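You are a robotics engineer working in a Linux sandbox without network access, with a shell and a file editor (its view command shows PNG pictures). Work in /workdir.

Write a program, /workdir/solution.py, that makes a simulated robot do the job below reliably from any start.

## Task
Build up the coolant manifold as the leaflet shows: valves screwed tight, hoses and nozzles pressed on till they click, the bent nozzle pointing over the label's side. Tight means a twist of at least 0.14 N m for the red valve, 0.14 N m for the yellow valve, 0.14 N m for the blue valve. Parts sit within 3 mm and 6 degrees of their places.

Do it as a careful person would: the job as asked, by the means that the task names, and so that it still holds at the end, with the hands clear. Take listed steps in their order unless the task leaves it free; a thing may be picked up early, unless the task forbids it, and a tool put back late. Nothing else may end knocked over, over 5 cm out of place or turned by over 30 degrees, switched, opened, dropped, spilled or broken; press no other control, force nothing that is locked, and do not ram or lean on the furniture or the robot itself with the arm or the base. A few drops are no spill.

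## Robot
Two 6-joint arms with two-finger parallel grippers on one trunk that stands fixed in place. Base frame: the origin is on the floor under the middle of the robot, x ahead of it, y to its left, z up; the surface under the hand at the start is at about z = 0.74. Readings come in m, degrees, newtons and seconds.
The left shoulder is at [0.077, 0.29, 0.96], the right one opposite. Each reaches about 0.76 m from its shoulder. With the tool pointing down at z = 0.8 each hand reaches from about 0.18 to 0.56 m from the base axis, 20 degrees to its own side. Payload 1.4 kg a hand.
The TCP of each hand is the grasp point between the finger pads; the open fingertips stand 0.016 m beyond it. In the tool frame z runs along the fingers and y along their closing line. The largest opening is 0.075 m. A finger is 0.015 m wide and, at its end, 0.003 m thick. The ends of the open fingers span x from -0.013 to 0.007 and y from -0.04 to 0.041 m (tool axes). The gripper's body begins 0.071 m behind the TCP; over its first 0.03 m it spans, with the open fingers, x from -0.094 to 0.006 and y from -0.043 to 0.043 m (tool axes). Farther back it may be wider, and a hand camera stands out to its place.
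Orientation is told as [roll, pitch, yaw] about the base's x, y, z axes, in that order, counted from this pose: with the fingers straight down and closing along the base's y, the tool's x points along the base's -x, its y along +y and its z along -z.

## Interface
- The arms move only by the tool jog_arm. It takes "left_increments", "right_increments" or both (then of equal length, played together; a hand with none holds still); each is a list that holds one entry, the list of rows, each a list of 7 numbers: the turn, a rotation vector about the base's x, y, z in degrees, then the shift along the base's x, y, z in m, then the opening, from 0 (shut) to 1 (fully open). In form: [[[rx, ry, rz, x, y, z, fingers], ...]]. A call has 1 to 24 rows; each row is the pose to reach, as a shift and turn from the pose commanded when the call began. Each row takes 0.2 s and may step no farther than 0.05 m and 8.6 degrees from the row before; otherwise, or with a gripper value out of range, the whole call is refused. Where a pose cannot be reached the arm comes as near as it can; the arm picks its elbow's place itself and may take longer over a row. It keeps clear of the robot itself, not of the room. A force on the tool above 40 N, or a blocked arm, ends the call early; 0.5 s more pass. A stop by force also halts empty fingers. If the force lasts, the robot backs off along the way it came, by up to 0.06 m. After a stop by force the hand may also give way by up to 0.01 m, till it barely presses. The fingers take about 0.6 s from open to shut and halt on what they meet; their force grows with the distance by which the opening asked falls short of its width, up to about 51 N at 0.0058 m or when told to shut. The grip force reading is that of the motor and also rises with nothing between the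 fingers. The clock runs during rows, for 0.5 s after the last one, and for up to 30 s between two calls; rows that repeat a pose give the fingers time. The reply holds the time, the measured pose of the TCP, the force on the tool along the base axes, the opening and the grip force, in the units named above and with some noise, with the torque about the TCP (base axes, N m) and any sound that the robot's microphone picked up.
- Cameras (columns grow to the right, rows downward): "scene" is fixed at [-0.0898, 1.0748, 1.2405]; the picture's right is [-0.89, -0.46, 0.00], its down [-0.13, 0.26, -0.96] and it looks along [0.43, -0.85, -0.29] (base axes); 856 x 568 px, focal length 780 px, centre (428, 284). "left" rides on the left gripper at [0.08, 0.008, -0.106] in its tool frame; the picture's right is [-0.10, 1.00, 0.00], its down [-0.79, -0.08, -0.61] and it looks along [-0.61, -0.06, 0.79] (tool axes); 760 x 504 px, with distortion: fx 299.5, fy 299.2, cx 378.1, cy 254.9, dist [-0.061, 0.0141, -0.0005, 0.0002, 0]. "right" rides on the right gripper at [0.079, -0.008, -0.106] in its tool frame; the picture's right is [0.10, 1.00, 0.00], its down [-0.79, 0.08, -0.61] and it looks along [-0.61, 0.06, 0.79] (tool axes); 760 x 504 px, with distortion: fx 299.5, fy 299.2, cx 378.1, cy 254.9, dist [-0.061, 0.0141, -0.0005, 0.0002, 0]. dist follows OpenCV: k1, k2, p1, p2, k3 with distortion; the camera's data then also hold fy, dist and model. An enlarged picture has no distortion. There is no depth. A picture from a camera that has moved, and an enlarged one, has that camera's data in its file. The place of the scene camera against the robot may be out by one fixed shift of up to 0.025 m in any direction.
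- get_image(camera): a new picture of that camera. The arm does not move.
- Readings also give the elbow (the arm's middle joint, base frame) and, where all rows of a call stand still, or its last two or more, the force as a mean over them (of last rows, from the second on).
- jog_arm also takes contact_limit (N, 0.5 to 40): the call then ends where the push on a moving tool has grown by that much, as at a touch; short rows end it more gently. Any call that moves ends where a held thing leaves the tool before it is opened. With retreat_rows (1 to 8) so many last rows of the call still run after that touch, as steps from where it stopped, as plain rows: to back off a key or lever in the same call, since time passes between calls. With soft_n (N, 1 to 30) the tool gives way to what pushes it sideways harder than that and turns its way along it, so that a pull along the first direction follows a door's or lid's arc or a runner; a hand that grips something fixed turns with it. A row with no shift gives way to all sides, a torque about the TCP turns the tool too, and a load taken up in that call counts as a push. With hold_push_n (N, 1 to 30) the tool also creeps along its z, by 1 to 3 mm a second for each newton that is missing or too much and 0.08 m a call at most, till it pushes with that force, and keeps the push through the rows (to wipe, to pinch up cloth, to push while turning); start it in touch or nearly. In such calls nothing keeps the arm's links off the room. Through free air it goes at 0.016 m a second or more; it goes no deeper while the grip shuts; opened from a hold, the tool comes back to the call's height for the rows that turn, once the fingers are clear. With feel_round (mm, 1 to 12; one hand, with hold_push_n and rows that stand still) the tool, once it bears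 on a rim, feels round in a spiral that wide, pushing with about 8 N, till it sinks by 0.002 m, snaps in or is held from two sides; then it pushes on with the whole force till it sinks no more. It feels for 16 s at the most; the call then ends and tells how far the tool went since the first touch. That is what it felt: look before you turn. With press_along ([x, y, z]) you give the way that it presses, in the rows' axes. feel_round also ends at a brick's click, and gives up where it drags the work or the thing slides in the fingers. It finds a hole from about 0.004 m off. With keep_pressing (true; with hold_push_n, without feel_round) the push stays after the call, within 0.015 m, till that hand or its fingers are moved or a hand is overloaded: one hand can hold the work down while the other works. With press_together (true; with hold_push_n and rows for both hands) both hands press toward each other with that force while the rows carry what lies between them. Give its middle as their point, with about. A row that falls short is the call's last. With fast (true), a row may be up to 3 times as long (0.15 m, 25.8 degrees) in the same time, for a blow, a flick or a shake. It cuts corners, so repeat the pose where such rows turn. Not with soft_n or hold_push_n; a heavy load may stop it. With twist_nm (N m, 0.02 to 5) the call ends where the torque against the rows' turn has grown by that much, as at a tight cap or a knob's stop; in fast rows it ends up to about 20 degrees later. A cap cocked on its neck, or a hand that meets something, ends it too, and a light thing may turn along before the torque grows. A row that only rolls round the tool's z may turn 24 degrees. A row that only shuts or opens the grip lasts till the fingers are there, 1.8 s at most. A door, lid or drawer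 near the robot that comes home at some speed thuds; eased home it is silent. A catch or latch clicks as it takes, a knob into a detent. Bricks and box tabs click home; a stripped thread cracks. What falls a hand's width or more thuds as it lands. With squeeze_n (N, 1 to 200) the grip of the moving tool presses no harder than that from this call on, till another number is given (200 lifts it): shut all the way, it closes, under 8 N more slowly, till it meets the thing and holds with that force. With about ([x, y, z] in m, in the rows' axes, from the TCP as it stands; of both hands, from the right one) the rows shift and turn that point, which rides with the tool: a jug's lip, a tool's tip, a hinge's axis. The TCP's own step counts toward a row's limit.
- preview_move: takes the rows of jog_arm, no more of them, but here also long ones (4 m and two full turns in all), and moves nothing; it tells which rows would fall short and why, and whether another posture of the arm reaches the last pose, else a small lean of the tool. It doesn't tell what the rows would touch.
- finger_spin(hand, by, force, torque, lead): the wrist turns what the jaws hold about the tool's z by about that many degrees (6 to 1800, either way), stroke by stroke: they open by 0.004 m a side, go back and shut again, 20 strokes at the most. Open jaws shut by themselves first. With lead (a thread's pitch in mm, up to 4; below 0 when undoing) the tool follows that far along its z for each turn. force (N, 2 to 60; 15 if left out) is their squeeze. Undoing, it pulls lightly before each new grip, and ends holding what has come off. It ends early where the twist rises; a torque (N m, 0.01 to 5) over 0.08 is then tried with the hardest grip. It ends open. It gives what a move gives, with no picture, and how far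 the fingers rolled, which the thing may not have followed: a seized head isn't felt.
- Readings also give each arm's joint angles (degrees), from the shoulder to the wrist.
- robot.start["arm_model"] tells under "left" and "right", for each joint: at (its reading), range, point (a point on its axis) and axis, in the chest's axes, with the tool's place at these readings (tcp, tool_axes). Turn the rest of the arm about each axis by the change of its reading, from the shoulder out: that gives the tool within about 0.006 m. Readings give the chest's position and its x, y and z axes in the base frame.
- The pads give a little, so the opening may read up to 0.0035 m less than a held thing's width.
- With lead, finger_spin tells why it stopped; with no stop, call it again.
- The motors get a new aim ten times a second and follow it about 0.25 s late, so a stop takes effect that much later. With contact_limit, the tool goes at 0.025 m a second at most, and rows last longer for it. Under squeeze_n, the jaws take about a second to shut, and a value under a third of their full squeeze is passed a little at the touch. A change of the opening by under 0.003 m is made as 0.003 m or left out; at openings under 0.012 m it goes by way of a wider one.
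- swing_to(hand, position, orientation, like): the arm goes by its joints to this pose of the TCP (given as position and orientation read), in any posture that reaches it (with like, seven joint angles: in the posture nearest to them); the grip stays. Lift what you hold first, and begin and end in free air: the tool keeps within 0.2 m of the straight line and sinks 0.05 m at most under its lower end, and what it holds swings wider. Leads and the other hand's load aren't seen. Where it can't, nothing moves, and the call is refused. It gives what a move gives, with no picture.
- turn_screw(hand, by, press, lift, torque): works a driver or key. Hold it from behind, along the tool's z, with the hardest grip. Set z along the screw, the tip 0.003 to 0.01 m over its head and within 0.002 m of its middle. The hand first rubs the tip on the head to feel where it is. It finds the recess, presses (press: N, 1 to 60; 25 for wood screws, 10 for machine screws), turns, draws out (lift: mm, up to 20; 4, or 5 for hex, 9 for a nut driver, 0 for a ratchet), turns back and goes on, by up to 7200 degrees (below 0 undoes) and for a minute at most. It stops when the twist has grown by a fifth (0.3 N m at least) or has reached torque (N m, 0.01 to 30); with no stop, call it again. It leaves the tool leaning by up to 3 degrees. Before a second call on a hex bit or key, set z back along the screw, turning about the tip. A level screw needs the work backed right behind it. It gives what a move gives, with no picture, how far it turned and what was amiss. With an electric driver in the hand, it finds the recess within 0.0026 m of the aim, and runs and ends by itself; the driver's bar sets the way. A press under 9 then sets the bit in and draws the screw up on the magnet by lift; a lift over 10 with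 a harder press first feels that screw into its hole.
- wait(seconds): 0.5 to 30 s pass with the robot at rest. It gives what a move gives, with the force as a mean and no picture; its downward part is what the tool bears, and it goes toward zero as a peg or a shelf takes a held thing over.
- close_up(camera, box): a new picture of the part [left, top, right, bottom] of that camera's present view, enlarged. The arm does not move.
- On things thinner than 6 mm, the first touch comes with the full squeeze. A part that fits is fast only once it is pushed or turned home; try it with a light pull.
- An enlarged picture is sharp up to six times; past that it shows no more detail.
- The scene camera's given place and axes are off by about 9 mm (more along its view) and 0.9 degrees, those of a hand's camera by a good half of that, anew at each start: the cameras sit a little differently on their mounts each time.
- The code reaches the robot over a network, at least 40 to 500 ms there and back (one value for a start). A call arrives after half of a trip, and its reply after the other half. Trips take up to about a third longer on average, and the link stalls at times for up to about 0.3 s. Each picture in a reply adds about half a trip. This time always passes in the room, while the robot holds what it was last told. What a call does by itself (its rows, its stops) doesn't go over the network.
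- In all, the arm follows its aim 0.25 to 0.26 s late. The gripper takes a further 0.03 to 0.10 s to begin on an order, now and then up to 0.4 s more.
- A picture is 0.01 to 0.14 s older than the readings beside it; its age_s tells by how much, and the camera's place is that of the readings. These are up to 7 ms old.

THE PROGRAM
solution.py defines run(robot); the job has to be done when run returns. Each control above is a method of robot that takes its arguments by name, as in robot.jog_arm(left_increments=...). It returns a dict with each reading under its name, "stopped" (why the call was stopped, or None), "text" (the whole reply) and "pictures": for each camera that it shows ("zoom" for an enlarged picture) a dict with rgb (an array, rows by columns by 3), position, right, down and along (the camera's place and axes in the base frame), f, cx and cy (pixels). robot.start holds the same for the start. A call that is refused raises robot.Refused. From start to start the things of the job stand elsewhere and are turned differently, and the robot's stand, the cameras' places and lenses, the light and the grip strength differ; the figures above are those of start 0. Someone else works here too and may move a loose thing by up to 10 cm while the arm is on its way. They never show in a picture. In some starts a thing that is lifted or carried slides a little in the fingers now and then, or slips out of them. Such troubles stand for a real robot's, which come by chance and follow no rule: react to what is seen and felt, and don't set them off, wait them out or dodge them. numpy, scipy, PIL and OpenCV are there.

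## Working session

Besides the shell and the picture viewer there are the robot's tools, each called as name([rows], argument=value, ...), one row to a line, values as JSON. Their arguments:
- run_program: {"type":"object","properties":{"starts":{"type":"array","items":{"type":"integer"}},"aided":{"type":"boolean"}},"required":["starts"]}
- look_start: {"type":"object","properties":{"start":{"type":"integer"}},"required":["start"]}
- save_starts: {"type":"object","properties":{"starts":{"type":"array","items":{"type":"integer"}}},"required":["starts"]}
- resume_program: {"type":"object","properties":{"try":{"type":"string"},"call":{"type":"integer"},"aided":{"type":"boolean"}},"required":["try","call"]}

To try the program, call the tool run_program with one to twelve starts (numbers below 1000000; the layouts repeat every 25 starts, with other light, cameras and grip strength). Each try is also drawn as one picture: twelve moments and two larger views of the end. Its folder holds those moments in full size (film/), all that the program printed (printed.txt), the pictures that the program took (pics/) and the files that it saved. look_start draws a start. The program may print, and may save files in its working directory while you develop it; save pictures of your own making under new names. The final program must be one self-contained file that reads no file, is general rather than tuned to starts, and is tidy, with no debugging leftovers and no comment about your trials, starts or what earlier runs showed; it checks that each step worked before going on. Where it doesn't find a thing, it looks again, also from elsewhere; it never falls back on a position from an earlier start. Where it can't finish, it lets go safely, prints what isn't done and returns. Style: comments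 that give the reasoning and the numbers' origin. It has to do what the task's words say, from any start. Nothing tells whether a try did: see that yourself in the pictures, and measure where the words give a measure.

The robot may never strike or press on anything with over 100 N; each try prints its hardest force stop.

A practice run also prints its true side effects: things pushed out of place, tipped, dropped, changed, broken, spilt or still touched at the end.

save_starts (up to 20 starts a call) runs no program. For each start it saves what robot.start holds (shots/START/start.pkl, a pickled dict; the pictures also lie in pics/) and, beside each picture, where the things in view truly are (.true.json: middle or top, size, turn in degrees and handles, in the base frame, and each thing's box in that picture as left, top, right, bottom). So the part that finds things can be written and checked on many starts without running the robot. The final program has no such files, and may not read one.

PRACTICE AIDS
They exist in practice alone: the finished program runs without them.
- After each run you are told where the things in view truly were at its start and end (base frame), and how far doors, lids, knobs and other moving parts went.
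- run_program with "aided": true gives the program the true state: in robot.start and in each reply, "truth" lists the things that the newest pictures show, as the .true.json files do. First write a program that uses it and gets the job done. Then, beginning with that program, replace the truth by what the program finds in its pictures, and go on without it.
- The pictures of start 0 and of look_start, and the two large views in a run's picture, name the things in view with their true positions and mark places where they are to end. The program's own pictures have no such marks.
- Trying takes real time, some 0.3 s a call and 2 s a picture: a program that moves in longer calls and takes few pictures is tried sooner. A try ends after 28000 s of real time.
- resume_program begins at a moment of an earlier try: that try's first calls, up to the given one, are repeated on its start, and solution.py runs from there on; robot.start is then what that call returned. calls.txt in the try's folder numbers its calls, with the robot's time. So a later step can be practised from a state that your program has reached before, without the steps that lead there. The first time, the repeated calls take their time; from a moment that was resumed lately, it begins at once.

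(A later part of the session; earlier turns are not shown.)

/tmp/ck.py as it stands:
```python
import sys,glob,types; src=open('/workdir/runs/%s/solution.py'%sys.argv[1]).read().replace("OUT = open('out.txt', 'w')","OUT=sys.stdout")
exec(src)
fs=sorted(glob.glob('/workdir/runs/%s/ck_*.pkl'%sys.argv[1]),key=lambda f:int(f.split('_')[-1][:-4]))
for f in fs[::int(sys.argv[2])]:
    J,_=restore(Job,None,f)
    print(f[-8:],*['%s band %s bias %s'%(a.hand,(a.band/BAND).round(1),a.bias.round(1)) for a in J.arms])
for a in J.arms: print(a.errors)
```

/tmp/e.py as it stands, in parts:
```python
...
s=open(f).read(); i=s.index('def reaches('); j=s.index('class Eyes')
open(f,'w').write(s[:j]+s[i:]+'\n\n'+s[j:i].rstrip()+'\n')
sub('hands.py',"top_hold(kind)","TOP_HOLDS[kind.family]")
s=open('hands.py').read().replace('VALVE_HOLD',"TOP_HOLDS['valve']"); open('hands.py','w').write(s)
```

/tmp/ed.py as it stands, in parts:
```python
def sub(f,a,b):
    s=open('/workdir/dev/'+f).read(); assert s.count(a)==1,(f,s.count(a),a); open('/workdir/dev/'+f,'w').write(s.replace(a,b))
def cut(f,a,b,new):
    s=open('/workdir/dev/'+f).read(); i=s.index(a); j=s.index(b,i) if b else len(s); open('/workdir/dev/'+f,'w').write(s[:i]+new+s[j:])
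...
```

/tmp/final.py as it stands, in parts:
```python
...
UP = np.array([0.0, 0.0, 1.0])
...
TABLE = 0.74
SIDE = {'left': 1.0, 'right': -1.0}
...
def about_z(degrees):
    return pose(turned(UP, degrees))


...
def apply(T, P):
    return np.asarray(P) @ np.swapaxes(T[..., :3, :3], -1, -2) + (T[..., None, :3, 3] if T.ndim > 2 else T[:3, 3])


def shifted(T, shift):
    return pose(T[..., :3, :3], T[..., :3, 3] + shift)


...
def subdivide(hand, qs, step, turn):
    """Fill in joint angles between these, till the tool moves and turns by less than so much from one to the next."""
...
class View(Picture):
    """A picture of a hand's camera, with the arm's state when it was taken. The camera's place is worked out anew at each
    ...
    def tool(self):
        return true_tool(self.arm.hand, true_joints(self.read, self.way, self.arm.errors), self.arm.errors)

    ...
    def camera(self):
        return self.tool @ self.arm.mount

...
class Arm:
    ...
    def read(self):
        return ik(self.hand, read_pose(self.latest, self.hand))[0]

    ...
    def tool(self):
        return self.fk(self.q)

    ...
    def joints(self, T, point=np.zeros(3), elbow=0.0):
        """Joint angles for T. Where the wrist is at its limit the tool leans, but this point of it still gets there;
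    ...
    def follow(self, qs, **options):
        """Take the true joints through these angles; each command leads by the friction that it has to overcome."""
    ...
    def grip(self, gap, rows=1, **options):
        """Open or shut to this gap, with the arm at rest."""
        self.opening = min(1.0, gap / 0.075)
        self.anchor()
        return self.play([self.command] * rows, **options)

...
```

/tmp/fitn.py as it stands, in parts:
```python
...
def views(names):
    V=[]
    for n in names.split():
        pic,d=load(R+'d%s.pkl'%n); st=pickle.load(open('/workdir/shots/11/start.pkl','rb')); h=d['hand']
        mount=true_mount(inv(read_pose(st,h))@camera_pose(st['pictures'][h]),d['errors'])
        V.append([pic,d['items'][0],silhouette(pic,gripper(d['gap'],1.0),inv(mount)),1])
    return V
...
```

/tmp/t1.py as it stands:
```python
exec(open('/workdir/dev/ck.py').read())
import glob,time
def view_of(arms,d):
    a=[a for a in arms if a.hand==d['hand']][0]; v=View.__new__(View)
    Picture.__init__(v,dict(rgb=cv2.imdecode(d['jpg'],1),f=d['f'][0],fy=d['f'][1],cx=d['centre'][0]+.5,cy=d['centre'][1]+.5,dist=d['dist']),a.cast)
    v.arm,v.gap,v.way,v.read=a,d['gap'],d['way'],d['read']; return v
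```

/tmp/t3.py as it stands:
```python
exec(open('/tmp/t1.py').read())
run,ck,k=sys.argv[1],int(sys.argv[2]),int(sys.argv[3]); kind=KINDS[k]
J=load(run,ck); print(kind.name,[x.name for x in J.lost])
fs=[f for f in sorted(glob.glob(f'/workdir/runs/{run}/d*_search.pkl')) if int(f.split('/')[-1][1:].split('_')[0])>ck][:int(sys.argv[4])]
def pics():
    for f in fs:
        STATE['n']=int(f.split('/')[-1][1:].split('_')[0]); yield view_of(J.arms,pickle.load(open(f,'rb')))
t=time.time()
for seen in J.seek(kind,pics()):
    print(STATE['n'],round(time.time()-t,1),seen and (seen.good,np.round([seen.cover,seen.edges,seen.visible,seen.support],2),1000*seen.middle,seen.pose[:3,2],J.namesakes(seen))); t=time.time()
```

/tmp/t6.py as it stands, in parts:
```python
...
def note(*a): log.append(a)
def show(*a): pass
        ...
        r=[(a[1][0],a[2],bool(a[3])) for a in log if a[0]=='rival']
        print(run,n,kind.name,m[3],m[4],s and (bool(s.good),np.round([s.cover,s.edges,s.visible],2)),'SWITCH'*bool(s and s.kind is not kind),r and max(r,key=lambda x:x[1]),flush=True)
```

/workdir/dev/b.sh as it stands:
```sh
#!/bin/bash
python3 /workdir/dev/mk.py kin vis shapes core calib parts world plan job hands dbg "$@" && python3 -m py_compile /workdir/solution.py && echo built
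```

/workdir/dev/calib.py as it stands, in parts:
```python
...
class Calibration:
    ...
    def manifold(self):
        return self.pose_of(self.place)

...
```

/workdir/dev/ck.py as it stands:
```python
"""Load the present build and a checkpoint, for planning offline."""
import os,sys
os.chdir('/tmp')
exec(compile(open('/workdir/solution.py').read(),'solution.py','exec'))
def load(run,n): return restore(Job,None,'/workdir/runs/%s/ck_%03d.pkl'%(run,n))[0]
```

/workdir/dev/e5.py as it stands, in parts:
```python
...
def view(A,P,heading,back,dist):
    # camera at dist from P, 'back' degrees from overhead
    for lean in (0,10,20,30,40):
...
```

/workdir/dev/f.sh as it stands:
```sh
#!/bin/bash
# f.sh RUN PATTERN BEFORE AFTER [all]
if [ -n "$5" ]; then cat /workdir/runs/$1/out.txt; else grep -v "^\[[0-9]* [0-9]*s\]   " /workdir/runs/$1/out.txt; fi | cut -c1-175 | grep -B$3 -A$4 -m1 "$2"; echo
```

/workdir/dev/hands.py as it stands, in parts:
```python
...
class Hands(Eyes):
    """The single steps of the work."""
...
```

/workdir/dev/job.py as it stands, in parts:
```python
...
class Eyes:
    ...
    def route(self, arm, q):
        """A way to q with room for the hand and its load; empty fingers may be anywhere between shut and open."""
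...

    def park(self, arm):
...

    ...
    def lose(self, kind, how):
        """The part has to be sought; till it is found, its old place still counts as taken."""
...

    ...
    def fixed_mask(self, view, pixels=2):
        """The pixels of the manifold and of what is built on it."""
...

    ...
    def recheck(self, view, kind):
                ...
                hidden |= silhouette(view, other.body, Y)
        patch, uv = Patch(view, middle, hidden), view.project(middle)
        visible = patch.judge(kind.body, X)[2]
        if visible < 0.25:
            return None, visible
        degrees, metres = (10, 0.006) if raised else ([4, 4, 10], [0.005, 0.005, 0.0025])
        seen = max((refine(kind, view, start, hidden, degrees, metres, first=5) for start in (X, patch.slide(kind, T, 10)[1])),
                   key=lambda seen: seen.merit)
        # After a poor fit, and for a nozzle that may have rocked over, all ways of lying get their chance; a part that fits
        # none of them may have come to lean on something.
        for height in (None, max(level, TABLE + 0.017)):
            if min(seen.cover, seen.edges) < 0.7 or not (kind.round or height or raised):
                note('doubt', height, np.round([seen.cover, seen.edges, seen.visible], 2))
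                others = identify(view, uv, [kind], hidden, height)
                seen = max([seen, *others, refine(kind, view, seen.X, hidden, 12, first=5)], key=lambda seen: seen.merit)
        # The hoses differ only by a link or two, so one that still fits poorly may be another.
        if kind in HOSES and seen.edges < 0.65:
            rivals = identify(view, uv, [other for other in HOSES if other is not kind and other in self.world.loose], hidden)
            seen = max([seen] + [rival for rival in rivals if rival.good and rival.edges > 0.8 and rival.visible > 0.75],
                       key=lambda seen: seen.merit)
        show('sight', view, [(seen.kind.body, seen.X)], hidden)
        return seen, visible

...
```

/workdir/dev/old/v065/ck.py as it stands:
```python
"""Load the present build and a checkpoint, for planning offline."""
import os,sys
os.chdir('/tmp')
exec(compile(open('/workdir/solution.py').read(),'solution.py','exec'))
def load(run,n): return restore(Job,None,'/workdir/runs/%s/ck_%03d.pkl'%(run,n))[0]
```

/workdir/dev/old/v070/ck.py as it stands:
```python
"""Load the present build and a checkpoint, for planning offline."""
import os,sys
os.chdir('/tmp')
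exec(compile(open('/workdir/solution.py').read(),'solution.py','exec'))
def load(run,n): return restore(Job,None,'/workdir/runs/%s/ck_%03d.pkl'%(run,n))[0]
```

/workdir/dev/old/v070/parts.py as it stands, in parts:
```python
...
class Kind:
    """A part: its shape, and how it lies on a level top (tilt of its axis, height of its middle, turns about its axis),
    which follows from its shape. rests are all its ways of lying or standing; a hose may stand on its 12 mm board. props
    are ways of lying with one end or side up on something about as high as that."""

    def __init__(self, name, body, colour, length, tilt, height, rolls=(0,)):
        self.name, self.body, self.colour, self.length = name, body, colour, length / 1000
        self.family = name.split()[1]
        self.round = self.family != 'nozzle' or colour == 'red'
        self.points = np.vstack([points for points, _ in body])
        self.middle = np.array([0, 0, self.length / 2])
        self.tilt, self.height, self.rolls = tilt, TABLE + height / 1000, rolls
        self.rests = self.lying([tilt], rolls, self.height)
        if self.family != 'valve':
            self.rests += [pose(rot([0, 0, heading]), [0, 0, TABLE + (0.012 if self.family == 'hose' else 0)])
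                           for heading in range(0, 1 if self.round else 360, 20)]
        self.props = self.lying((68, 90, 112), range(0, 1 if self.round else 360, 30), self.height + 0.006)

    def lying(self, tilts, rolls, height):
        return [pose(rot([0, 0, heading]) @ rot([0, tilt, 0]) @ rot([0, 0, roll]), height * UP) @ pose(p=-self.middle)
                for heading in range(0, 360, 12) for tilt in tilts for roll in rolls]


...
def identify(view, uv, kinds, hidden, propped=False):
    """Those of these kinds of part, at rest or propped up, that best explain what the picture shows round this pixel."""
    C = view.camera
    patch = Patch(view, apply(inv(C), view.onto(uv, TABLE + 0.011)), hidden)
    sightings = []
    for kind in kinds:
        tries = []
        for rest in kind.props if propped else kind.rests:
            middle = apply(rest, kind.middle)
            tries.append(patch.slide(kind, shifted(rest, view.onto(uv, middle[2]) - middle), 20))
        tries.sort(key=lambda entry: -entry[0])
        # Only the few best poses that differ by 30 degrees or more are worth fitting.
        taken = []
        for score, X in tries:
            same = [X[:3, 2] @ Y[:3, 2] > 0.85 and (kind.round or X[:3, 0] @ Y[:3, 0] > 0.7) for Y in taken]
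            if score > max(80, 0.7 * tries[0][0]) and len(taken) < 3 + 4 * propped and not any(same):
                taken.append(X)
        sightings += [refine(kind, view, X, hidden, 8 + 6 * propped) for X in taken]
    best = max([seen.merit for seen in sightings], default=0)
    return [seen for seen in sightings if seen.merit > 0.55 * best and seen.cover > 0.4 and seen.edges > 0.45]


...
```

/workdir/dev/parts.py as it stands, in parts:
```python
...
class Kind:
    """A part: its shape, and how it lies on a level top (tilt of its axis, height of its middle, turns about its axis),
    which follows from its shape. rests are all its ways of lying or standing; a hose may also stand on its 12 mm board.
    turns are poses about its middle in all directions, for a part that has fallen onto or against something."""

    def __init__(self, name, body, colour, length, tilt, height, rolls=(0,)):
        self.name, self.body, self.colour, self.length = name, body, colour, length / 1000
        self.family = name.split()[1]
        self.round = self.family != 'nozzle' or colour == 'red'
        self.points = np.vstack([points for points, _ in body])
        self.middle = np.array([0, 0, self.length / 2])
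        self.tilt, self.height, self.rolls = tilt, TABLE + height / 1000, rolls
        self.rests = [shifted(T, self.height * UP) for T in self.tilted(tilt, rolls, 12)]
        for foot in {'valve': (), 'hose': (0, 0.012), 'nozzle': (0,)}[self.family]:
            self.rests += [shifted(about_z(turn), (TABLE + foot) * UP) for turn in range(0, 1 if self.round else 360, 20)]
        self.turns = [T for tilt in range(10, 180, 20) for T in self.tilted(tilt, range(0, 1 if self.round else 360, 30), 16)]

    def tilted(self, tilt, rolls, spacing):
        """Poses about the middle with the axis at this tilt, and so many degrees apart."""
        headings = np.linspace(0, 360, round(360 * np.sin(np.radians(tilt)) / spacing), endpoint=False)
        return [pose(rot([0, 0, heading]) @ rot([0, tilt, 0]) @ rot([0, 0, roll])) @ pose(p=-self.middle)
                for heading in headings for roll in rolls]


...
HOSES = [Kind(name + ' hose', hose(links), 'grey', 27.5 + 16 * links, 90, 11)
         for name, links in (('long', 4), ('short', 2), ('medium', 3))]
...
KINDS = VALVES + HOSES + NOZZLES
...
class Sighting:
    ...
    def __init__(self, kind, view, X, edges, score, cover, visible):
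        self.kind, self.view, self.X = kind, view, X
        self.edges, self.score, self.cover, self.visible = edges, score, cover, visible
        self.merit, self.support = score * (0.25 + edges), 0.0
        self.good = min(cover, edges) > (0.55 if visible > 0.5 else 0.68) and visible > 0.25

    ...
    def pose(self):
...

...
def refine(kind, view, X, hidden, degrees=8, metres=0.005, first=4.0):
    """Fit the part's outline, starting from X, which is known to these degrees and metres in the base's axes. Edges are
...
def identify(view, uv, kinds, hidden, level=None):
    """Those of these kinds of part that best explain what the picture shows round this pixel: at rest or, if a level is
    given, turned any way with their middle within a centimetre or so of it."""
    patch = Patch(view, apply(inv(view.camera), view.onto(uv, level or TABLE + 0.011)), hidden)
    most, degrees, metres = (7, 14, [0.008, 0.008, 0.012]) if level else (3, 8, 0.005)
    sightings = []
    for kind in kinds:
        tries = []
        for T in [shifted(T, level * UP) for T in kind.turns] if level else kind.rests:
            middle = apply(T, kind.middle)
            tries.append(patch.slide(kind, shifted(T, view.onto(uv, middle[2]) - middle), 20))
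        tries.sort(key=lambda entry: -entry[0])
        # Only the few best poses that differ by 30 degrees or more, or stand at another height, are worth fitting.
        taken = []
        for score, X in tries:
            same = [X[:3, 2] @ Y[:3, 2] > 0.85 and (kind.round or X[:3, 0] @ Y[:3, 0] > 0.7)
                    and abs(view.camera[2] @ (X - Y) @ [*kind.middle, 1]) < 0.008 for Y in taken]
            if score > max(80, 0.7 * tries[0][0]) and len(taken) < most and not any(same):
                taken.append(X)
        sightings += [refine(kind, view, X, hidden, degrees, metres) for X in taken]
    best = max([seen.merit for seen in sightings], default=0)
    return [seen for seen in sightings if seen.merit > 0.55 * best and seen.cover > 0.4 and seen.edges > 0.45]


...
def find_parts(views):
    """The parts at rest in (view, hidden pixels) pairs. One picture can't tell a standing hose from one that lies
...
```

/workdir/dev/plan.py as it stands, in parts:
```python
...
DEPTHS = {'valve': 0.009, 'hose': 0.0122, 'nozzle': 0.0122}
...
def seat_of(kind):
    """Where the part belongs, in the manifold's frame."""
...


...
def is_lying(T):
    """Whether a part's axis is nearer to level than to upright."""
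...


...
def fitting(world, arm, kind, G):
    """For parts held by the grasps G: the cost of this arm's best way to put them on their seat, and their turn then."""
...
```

```bash
cd /workdir/dev; cat > /tmp/e6.py <<'EOF'
exec(open('/tmp/ed.py').read())
cut('job.py','        # After a poor fit, and for a nozzle','        show(\'sight\'','''
        def best(*others):
            return max(seen, *others, refine(seen.kind, view, seen.X, hidden, 12, first=5), key=lambda seen: seen.merit)

        # After a poor fit, and for a nozzle that may have rocked over, all ways of lying get their chance. A hose that fits
        # none of them may be another, as they differ only by a link or two; failing that, the part may lean on something.
        if min(seen.cover, seen.edges) < 0.7 or not (kind.round or raised):
            seen = best(*identify(view, uv, [kind], hidden))
        if seen.edges < 0.65 and kind in HOSES:
            rivals = identify(view, uv, [other for other in HOSES if other is not kind and other in self.world.loose], hidden)
            seen = best(*[rival for rival in rivals if rival.good and rival.edges > 0.8 and rival.visible > 0.75])
        if min(seen.cover, seen.edges) < 0.7 and seen.kind is kind:
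            note('doubt', np.round([seen.cover, seen.edges, seen.visible], 2))
            seen = best(*identify(view, uv, [kind], hidden, max(level, TABLE + 0.017)))
''')
sub('parts.py','''        self.good = min(cover, edges) > (0.55 if visible > 0.5 else 0.68) and visible > 0.25''','''        # Glints take away from the cover, which clear edges make up for.
        self.good = min(cover + 0.15 * (edges > 0.75), edges) > (0.55 if visible > 0.5 else 0.68) and visible > 0.25''')
EOF
python3 /tmp/e6.py && echo 070_start820 070_start808 > resume.txt && ./b.sh y2; cd /tmp; python3 t6.py '070_*' | grep -E "SWITCH|Error|True .*\(False|False .*\(True" | cut -c1-120; grep -n "^173 \|^ *173 " /workdir/runs/070_start820/calls.txt; grep -n "^ *380 " /workdir/runs/070_start808/calls.txt
```

```text
built
070_start808 450 long hose False [0.92 0.52 1.  ] (True, array([0.82, 0.95, 0.87]))  []
070_start808 458 long hose False [0.6  0.35 0.94] (True, array([0.81, 0.96, 0.87]))  []
070_start808 476 long hose False [0.57 0.41 0.91] (True, array([0.85, 0.94, 0.92])) SWITCH []
070_start808 492 long hose False [0.93 0.5  0.95] (True, array([0.82, 0.94, 0.86]))  []
070_start808 538 long hose False [0.54 0.37 0.9 ] (True, array([0.82, 0.96, 0.82]))  []
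070_start808 598 long hose False [0.95 0.49 0.98] (True, array([0.86, 0.95, 0.88]))  []
070_start837 361 short hose True [0.56 0.81 0.72] (False, array([0.54, 0.74, 0.72]))  []
173:173 354.1 s jog_arm
380:380 879.1 s jog_arm
```

resume_program(try="070_start820", call=173)

```text
start 820: the program ran to its end; ended at 1282 s after 520 calls; force stops 0; side effects: none; picture: runs/071_start820/film.png
truly, at the start (base frame, m): red valve middle [0.491, 0.228, 0.753], turned 127.0 degrees; long jointed hose middle [0.554, -0.273, 0.798], turned -98.0 degrees; jet nozzle middle [0.481, -0.23, 0.748], turned 132.0 degrees; yellow valve middle [0.411, 0.07, 0.753], turned 125.0 degrees; short jointed hose middle [0.591, 0.044, 0.751], turned -114.0 degrees; fan nozzle middle [0.372, -0.058, 0.749], turned 68.0 degrees; blue valve middle [0.553, 0.274, 0.753], turned -33.0 degrees; medium jointed hose middle [0.619, -0.303, 0.751], turned -61.0 degrees; bent nozzle middle [0.41, -0.22, 0.749], turned -61.0 degrees; valve block middle [0.47, 0.33, 0.748], turned -90.0 degrees
truly, at the end (base frame, m): red valve middle [0.48, 0.145, 0.804], turned -119.0 degrees; long jointed hose middle [0.48, 0.145, 0.868], turned -8.0 degrees; jet nozzle middle [0.48, 0.145, 0.924], turned -153.0 degrees; yellow valve middle [0.48, 0.07, 0.804], turned 145.0 degrees; short jointed hose middle [0.48, 0.07, 0.852], turned -169.0 degrees; fan nozzle middle [0.48, 0.07, 0.891], turned 91.0 degrees; blue valve middle [0.48, -0.005, 0.804], turned 163.0 degrees; medium jointed hose middle [0.48, -0.005, 0.86], turned 60.0 degrees; bent nozzle middle [0.474, -0.005, 0.905], turned -91.0 degrees; valve block middle [0.465, 0.338, 0.748], turned -92.0 degrees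; hose board middle [0.561, -0.214, 0.751], turned -99.0 degrees
Trying again: the yellow valve is not in the fingers.
All nine parts are fitted and checked.
```

```bash
cd /workdir/dev; ls; ./f.sh 071_start820 "found" 1 14 | cut -c1-190; ls /workdir/runs/070_start820/pics | head -30; head -50 /workdir/runs/070_start820/calls.txt | tr '\n' ';'
```

```text
arm0.py
b.sh
both.sh
calib.py
ck.py
colstat.py
core.py
dbg.py
dry.py
e1.py
e10.py
e11.py
e2.py
e3.py
e4.py
e5.py
e6.py
e7.py
e8.py
e9.py
err.pkl
errfit.py
errfit2.py
errfit3.py
exp_base.py
f.sh
final.py
hands.py
job.py
kin.py
last.sh
lay.py
manfit.py
mk.py
mock.py
mont.py
off.py
old
parts.py
plan.py
prof.py
putstat.py
rect.py
resume.txt
shapefit.py
shapes.py
sightstat.py
stock.py
top.py
topmap.py
vis.py
world.py
x1.py
x10.py
x11.py
x12.py
x13.py
x14.py
x2.py
x3.py
x4.py
x5.py
x6.py
x7.py
x8.py
x9.py
y1.py
y2.py
y3.py
y4.py
y5.py
y6.py
[0 0s] resume 354.1 /workdir/runs/070_start820/ck_173.pkl
[190 383s] found yellow valve [462.34  23.67 779.4 ] [  55.69  -48.64 -191.49] [  0.74   0.95 455.84] tilt 98
[190 383s] next yellow valve None 15
[190 383s] aside yellow valve 7.4 1.1
[192 400s] doubt [0.66 0.63 0.74]
[192 400s] sight yellow valve True [0.67 0.66 0.74] [1.8 0.8 0.4] tilt 98 z 779.8
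[192 400s] pick yellow valve right cost 8.2 gap 0.053 slant 6 lean 130 skew 30 q [ 32.  46.  92.   8. -28. -27.]
[199 412s] lay yellow valve [300.   120.   753.32] heading 60 q [ 59.  41. 113. -18.  -5.   3.]
[200 418s] travel missed [0.12 0.19 0.53 0.52 0.2  0.02] [0.6 0.  0.1]
[208 427s] next yellow valve 2.3 27
[211 436s] sight yellow valve True [0.79 0.98 1.  ] [ 0.2  2.7 -0.8] tilt 98 z 752.2
[211 436s] pick yellow valve left cost 2.7 gap 0.036 slant 0 lean 60 skew 0 q [ -9.  46. 114.  37.  34. -61.]
[217 444s] held yellow valve 1.0 [ 0.3 -0.  -0.3  0.  -0.4 -0. ] gap 0.0208
[217 444s] put yellow valve [0.06] [330.]
[218 448s] STOP stopped in row 15 (left hand): the held thing left the tool; the commanded pose is now the measured one [-24.  14. 127. -11.   8. -11.]
[218 448s] TROUBLE the yellow valve is not in the fingers

000_left.json
000_left.png
000_right.json
000_right.png
000_scene.json
000_scene.png
007_left.json
007_left.png
009_left.json
009_left.png
012_left.json
012_left.png
014_left.json
014_left.png
016_left.json
016_left.png
019_left.json
019_left.png
021_zoom.json
021_zoom.png
024_zoom.json
024_zoom.png
026_zoom.json
026_zoom.png
029_zoom.json
029_zoom.png
031_zoom.json
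031_zoom.png
035_right.json
035_right.png
1 0.9 s swing_to;2 2.9 s jog_arm;3 3.8 s swing_to;4 5.4 s jog_arm;5 7.4 s jog_arm;6 7.5 s get_image;7 9.9 s jog_arm;8 10.1 s get_image;9 12.1 s jog_arm;10 12.2 s get_image;11 14.7 s jog_arm;12 14.9 s get_image;13 16.8 s jog_arm;14 16.9 s get_image;15 19.0 s jog_arm;16 19.1 s get_image;17 23.4 s jog_arm;18 23.5 s close_up;19 25.9 s jog_arm;20 26.1 s close_up;21 29.3 s jog_arm;22 29.4 s close_up;23 33.4 s jog_arm;24 33.5 s close_up;25 36.4 s jog_arm;26 36.5 s close_up;27 40.3 s jog_arm;28 42.4 s jog_arm;29 42.5 s get_image;30 45.1 s jog_arm;31 45.2 s get_image;32 47.1 s jog_arm;33 47.2 s get_image;34 49.8 s jog_arm;35 49.9 s get_image;36 52.0 s jog_arm;37 52.1 s get_image;38 54.2 s jog_arm;39 54.3 s get_image;40 57.7 s jog_arm;41 57.8 s close_up;42 60.7 s jog_arm;43 60.9 s close_up;44 64.5 s jog_arm;45 64.7 s close_up;46 67.9 s jog_arm;47 68.0 s close_up;48 70.7 s jog_arm;49 70.8 s close_up;50 104.9 s jog_arm;
```

```bash
cd /workdir/dev; cat stock.py; cat off.py | head -40; cat y6.py | head -30
```

```text
exec(open('/workdir/dev/off.py').read())
from job import *
import job
job.note=print
NAMES={k:(k.name.replace(' hose',' jointed hose')) for k in KINDS}
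def make(s):
    f=f'/tmp/cal{s}.pkl'
    if not os.path.exists(f):
        arms,cal,V,bad=calibrated(s); pickle.dump((cal.place,[(a.errors,a.tips) for a in arms]),open(f,'wb'))
    arms,V=load(survey_dir(s)); cal=Calibration(arms); cal.place,e=pickle.load(open(f,'rb'))
    for a,x in zip(arms,e): a.errors,a.tips=x
    J=Job.__new__(Job); J.arms=arms; J.calibration=cal; J.world=World(cal); J.held={}
    J.take_stock([v for t,v in V if t=='wide']); return J
if __name__=='__main__':
  for s in map(int,sys.argv[1:]):
    t0=time.time(); J=make(s); tr=truth(s); E={}
    for k in KINDS:
        if k in J.world.loose and NAMES[k] in tr: E[k]=(apply(J.world.loose[k],k.middle)-tr[NAMES[k]]['centre'])*1000
    med=np.median(list(E.values()),0)
    print('layout',s,'%.0fs'%(time.time()-t0),'missing',[k.name for k in KINDS if k not in J.world.loose],
      [(k.name,(e-med).round().tolist(),round(np.degrees(np.arccos(J.world.loose[k][2,2]))),tr[NAMES[k]]['tilt']) for k,e in E.items() if np.linalg.norm(e-med)>9 or abs(np.degrees(np.arccos(J.world.loose[k][2,2]))-tr[NAMES[k]]['tilt'])>7],flush=True)
    del J.found
    for a in J.arms: a.lens.rgb=a.lens.smooth=None
    pickle.dump(J,open(f'/tmp/J{s}.pkl','wb'))
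import sys,glob,os; sys.path.insert(0,'/workdir/dev')
from calib import *
from mont import mont
from lay import truth
np.set_printoptions(precision=1,suppress=True,linewidth=200)
class FakeRobot:
    def __reduce__(s): return (dict,())
def view_of(arms,d):
    a=[a for a in arms if a.hand==d['hand']][0]; v=View.__new__(View)
    Picture.__init__(v,dict(rgb=cv2.imdecode(d['jpg'],1),f=d['f'][0],fy=d['f'][1],cx=d['centre'][0]+.5,cy=d['centre'][1]+.5,dist=d['dist']),a.cast)
    v.arm,v.gap,v.way,v.read=a,d['gap'],d['way'],d['read']; return v
def load(folder):
    L=pickle.load(open(folder+'/log.pkl','rb')); R=FakeRobot(); R.start=L['start']
    arms=[Arm(R,h,dict(R.start)) for h in SIDE]
    return arms,[(t,view_of(arms,d)) for t,d in L['log']]
def survey_dir(s): return [d for d in sorted(glob.glob(f'/workdir/runs/02[0-9]_start{s}')+glob.glob(f'/workdir/runs/019_start{s}')+glob.glob(f'/workdir/runs/0[34][09]_start{100+s}')) if os.path.exists(d+'/log.pkl')][0]
def calibrated(s,tips=True):
    arms,V=load(survey_dir(s)); cal=Calibration(arms); bad=[]
    for a in arms:
        if tips: a.tips=find_tips([v for t,v in V if t=='wide' and v.arm is a])
    for t,v in V:
        f=find_rings(v)
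        if f: cal.add(v,*f)
        elif t=='zoom': bad.append(v)
    return arms,cal,V,bad
def resume(robot):
    t=robot.start['time']; path=None
    for run_ in open('/workdir/dev/resume.txt').read().split():
        for line in open('/workdir/runs/%s/calls.txt'%run_):
            w=line.split()
            if w[0].isdigit() and abs(float(w[1])-t)<0.11 and os.path.exists('/workdir/runs/%s/ck_%03d.pkl'%(run_,int(w[0]))): path='/workdir/runs/%s/ck_%03d.pkl'%(run_,int(w[0]))
    note('resume',t,path)
    J=restore(Job,robot,path)[0]; J.world.__dict__.setdefault('blocked',[]); J.__dict__.setdefault('missed',dict.fromkeys(KINDS,0)); return J
def truth(arm,name):
    r=arm.robot.get_image(camera=arm.hand)
    t=r.get('truth'); t=t.get('things',t) if isinstance(t,dict) else t
    note('   TRUTH',[(x['centre'],x['yaw'],x.get('tilt')) for x in t if name in x['name']])
def go(robot):
    J=resume(robot); STATE['peek']=1
    STATE['scene']=robot.get_image(camera='scene')['pictures']['scene']; robot.start=dict(robot.start,pictures={})
    kind=next(k for k in KINDS if k not in J.world.built)
    for tries in range(4):
        try:
            if J.lost: J.search(kind)
            o=plan_any(J.world,J.arms,kind); note('any',o and o.cost, 1000*J.last_seen[kind])
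            if o and o.cost<10: break
            J.drag(kind)
        except Trouble as t: note('TROUBLE',t)
    STATE['peek']=0
    try: J.fit_part(kind)
    finally:
        for a in J.arms: J.park(a)
```

```bash
cat > /tmp/t9.py <<'EOF'
exec(open('/tmp/t1.py').read())
import re,json
def num(f): return int(re.findall(r'\d+',f.split('/')[-1])[0])
runs=sorted(r.split('/')[-1] for p in sys.argv[1:] for r in glob.glob('/workdir/runs/'+p))
for run in runs:
    cks=sorted(num(f) for f in glob.glob(f'/workdir/runs/{run}/ck_*.pkl'))
    if not cks or cks[0]>80: continue
    J=load(run,cks[0]); views=[]
    for f in sorted(glob.glob(f'/workdir/runs/{run}/pics/*.json')):
        hand=f.split('_')[-1][:-5]
        if hand in SIDE and 0<num(f)<=cks[0]+3:
            d=json.load(open(f)); d['rgb']=cv2.imread(f[:-4]+'png')[...,::-1]
            a=[a for a in J.arms if a.hand==hand][0]; v=View(a,d); v.way=np.zeros(6); v.gap=0.075; views.append(v)
    t=time.time(); F=find_parts([(v,v.hidden|J.fixed_mask(v)) for v in views[:12]]); bad=[]
    for k in KINDS:
        T=J.world.loose.get(k); s=F.get(k)
        if (T is None)!=(s is None) or s and (norm(s.middle-apply(T,k.middle))>0.006 or s.pose[:3,2]@T[:3,2]<0.95): bad.append((k.name,s and (1000*s.middle,s.pose[:3,2]),T is not None and (1000*apply(T,k.middle),T[:3,2])))
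    print(run,len(views),'%.0fs'%(time.time()-t),bad,flush=True)
EOF
cd /tmp; (timeout 570 python3 t9.py  '068_*' '070_*' > r1.txt 2>&1 & timeout 570 python3 t9.py '065_*' '064_*' > r2.txt 2>&1; wait); cat r1.txt r2.txt
```

```text
068_start809 12 19s []
068_start810 12 21s []
068_start812 12 23s []
068_start813 12 19s []
068_start814 12 19s []
068_start819 12 20s []
068_start822 12 19s []
068_start823 12 20s []
070_start800 12 21s []
070_start801 12 23s [('long hose', (array([ 578.51, -424.52,  787.53]), array([ 0.03, -0.02,  1.  ])), (array([ 571.96, -419.37,  796.57]), array([-0.01, -0.  ,  1.  ]))), ('bent nozzle', (array([ 668.07, -446.91,  749.21]), array([ 0.12,  0.98, -0.15])), (array([ 670.52, -452.59,  748.4 ]), array([ 0.15,  0.97, -0.16])))]
070_start804 12 21s [('yellow valve', (array([568.43,  15.16, 752.95]), array([-0.68,  0.73, -0.06])), (array([561.49,  15.29, 753.72]), array([-0.69,  0.72, -0.1 ]))), ('long hose', (array([ 640.41, -398.8 ,  785.6 ]), array([ 0.05, -0.01,  1.  ])), (array([ 630.99, -395.07,  796.17]), array([-0.01,  0.  ,  1.  ])))]
070_start805 12 18s [('long hose', (array([ 607.24, -406.65,  786.61]), array([ 0.05, -0.01,  1.  ])), (array([ 598.38, -403.11,  796.42]), array([-0.01, -0.  ,  1.  ])))]
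070_start808 12 22s []
070_start820 12 24s []
070_start837 12 24s [('short hose', (array([431.67,  45.07, 750.04]), array([-0.01, -1.  ,  0.02])), (array([435.78,  49.81, 751.81]), array([-0.03, -1.  ,  0.08]))), ('medium hose', (array([557.84, -10.16, 749.18]), array([ 0.98,  0.21, -0.04])), (array([555.81, -16.53, 751.36]), array([ 0.98,  0.22, -0.04])))]
070_start848 12 21s []
064_start602 12 18s [('long hose', (array([ 648.55, -335.93,  786.2 ]), array([ 0.04, -0.  ,  1.  ])), (array([ 639.6 , -334.41,  796.29]), array([0.  , 0.01, 1.  ])))]
064_start605 12 18s []
064_start609 12 19s []
064_start619 12 18s [('medium hose', (array([ 700.51, -267.2 ,  750.58]), array([0.9 , 0.43, 0.01])), (array([ 685.98, -274.45,  749.94]), array([-0.9 , -0.42,  0.05])))]
064_start620 12 19s []
064_start629 12 18s []
064_start635 12 21s []
064_start638 12 19s []
065_start701 12 21s []
065_start703 12 20s []
065_start704 12 20s []
065_start708 12 23s []
065_start712 12 25s [('long hose', (array([ 577.09, -362.25,  785.2 ]), array([ 0.06, -0.02,  1.  ])), (array([ 566.55, -352.7 ,  795.48]), array([0.01, 0.01, 1.  ]))), ('short hose', (array([431.85,  44.65, 749.72]), array([-0.  , -1.  ,  0.01])), (array([431.72,  52.05, 748.48]), array([-0.11,  0.99, -0.01])))]
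065_start714 12 22s []
065_start722 12 21s []
065_start723 12 22s []
```

```bash
cd /workdir/dev; cat > /tmp/e7.py <<'EOF'
exec(open('/tmp/ed.py').read())
cut('parts.py','        for foot in {','        self.turns','''        if self.family != 'valve':
            self.rests += [shifted(about_z(turn), (TABLE + (0.012 if self.family == 'hose' else 0)) * UP)
                           for turn in range(0, 1 if self.round else 360, 20)]
''')
sub('parts.py','a hose may also stand on its 12 mm board','a hose may stand on its 12 mm board')
sub('parts.py','''30 degrees or more, or stand at another height, are''','''30 degrees or more are''')
sub('parts.py','''            same = [X[:3, 2] @ Y[:3, 2] > 0.85 and (kind.round or X[:3, 0] @ Y[:3, 0] > 0.7)
                    and abs(view.camera[2] @ (X - Y) @ [*kind.middle, 1]) < 0.008 for Y in taken]''','''            same = [X[:3, 2] @ Y[:3, 2] > 0.85 and (kind.round or X[:3, 0] @ Y[:3, 0] > 0.7) for Y in taken]''')
EOF
python3 /tmp/e7.py && ./b.sh y2; cd /tmp; python3 /tmp/t3.py 070_start808 380 3 9;  sed -i "s/'SWITCH'\*bool(s and s.kind is not kind),/'SWITCH'*bool(s and s.kind is not kind),s and (1000*s.middle,s.pose[:3,2]),/" t6.py; python3 t6.py '070_start808'
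```

```text
built
long hose ['long hose']
391 8.1 (np.True_, array([  0.82,   0.76,   0.7 , 295.34]), array([ 449.04, -428.41,  751.29]), array([ 0.8 , -0.6 , -0.02]), [<devsol.Kind object at 0x7fb6345515b0>])
395 2.3 (np.True_, array([  0.82,   0.76,   0.7 , 295.34]), array([ 449.04, -428.41,  751.29]), array([ 0.8 , -0.6 , -0.02]), [<devsol.Kind object at 0x7fb6345515b0>])
401 6.9 (np.True_, array([  0.82,   0.98,   0.89, 528.84]), array([ 554.07, -125.82,  784.31]), array([ 0.06, -0.01,  1.  ]), [])
403 5.0 (np.True_, array([  0.82,   0.98,   0.89, 548.88]), array([ 554.07, -125.82,  784.31]), array([ 0.06, -0.01,  1.  ]), [])
405 5.3 (np.True_, array([  0.82,   0.98,   0.89, 559.92]), array([ 554.07, -125.82,  784.31]), array([ 0.06, -0.01,  1.  ]), [])
070_start808 372 long hose True [0.8  0.99 0.87] (True, array([0.77, 0.98, 0.87]))  (array([ 564.4 , -316.98,  794.25]), array([ 0.01, -0.  ,  1.  ])) []
070_start808 410 long hose False [-0.68  0.6   0.25] (False, array([-0.68,  0.57,  0.25]))  (array([ 450.79, -429.65,  750.63]), array([ 0.8 , -0.6 , -0.04])) []
070_start808 450 long hose False [0.92 0.52 1.  ] (True, array([0.81, 0.97, 0.96])) SWITCH (array([ 556.81, -127.25,  790.62]), array([ 0.01, -0.01,  1.  ])) []
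070_start808 458 long hose False [0.6  0.35 0.94] (True, array([0.81, 0.96, 0.87]))  (array([ 556.82, -128.08,  783.17]), array([ 0.01, -0.01,  1.  ])) []
070_start808 465 long hose False [-0.54  0.14  0.88] (False, array([-0.5 ,  0.2 ,  0.88]))  (array([545.86,  60.15, 797.43]), array([ 0.01, -0.03,  1.  ])) []
070_start808 476 long hose False [0.57 0.41 0.91] (False, array([0.9 , 0.54, 0.98]))  (array([558.47, -80.68, 754.08]), array([ 0.05,  0.99, -0.11])) []
070_start808 483 long hose False [0.98 0.31 0.92] (False, array([0.97, 0.31, 0.91]))  (array([527.25,  55.21, 800.04]), array([-0.11, -0.01,  0.99])) []
070_start808 492 long hose False [0.93 0.5  0.95] (True, array([0.83, 0.95, 0.96])) SWITCH (array([ 556.22, -126.6 ,  790.3 ]), array([ 0.02, -0.  ,  1.  ])) []
070_start808 527 long hose False [0.96 0.25 0.82] (False, array([0.82, 0.49, 0.83]))  (array([523.39,  64.44, 797.72]), array([-0.05, -0.09,  0.99])) []
070_start808 538 long hose False [0.54 0.37 0.9 ] (True, array([0.83, 0.94, 0.91])) SWITCH (array([ 556.96, -128.53,  790.64]), array([0.01, 0.  , 1.  ])) []
070_start808 579 long hose False [0.79 0.38 0.69] (False, array([0.8 , 0.32, 0.68]))  (array([513.87,  57.02, 797.42]), array([-0.02, -0.06,  1.  ])) []
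070_start808 587 long hose False [-1.    0.01  1.  ] (False, array([-1.  ,  0.02,  1.  ]))  (array([568.52,  18.39, 751.3 ]), array([-0.83,  0.56,  0.03])) []
070_start808 594 long hose True [0.92 0.55 1.  ] (True, array([0.85, 0.96, 0.95])) SWITCH (array([ 556.81, -127.08,  790.75]), array([ 0.01, -0.01,  1.  ])) []
070_start808 598 long hose False [0.95 0.49 0.98] (True, array([0.87, 0.94, 0.95])) SWITCH (array([ 558.37, -127.17,  789.98]), array([ 0.02, -0.  ,  1.  ])) []
```

```bash
cd /workdir/dev; cat > /tmp/e8.py <<'EOF'
exec(open('/tmp/ed.py').read())
cut('job.py','        # After a poor fit, and for a nozzle','        if min(seen.cover, seen.edges) < 0.7 and seen.kind','''        # After a poor fit, and for a nozzle that may have rocked over, all ways of lying get their chance. A hose that fits
        # none of them may be another one, lying there; failing that, the part may lean on something.
        if min(seen.cover, seen.edges) < 0.7 or not (kind.round or raised):
            seen = best(*identify(view, uv, [kind], hidden))
        if seen.edges < 0.65 and kind in HOSES:
            rivals = identify(view, uv, [hose for hose in HOSES if hose is not kind and hose in self.world.loose], hidden)
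            seen = best(*[rival for rival in rivals if min(rival.edges, rival.visible) > 0.75 and is_lying(rival.pose)])
''')
EOF
python3 /tmp/e8.py; cat > y7.py <<'EOF'
# practice only: let go of each part once or twice on its way, to exercise the recovery
exec(open('/workdir/dev/y2.py').read())
RNG=np.random.default_rng(int(time.time()*1000)%2**32); DROPS={}
real_put=Hands.put
def put(self,arm):
    kind=arm.load
    if DROPS.get(kind,0)<1:
        DROPS[kind]=DROPS.get(kind,0)+1
        cost,turn=fitting(self.world,arm,kind,inv(arm.hold)[None])
        if np.isfinite(cost[0]):
            goal=shifted(self.world.manifold@seat_of(kind)@about_z(turn[0])@inv(arm.hold),(DEPTHS[kind.family]+0.028)*UP)
            self.park(self.arms[arm is self.arms[0]])
            Q=subdivide(arm.hand,[arm.q]+self.route(arm,arm.joints(goal)),0.03,8)
            k=max(2,int(len(Q)*RNG.uniform(0.45,1.0)))
            arm.follow(Q[1:k]); arm.grip(arm.gap+0.012,rows=3)
            note('LET GO',kind.name,1000*(arm.tool[:3,3]-self.world.manifold[:3,3]))
            arm.load=None; self.last_seen[kind]=arm.tool[:3,3]; self.lose(kind,'was let go')
    return real_put(self,arm)
Hands.put=put
EOF
./b.sh y7
```

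```text
built
```

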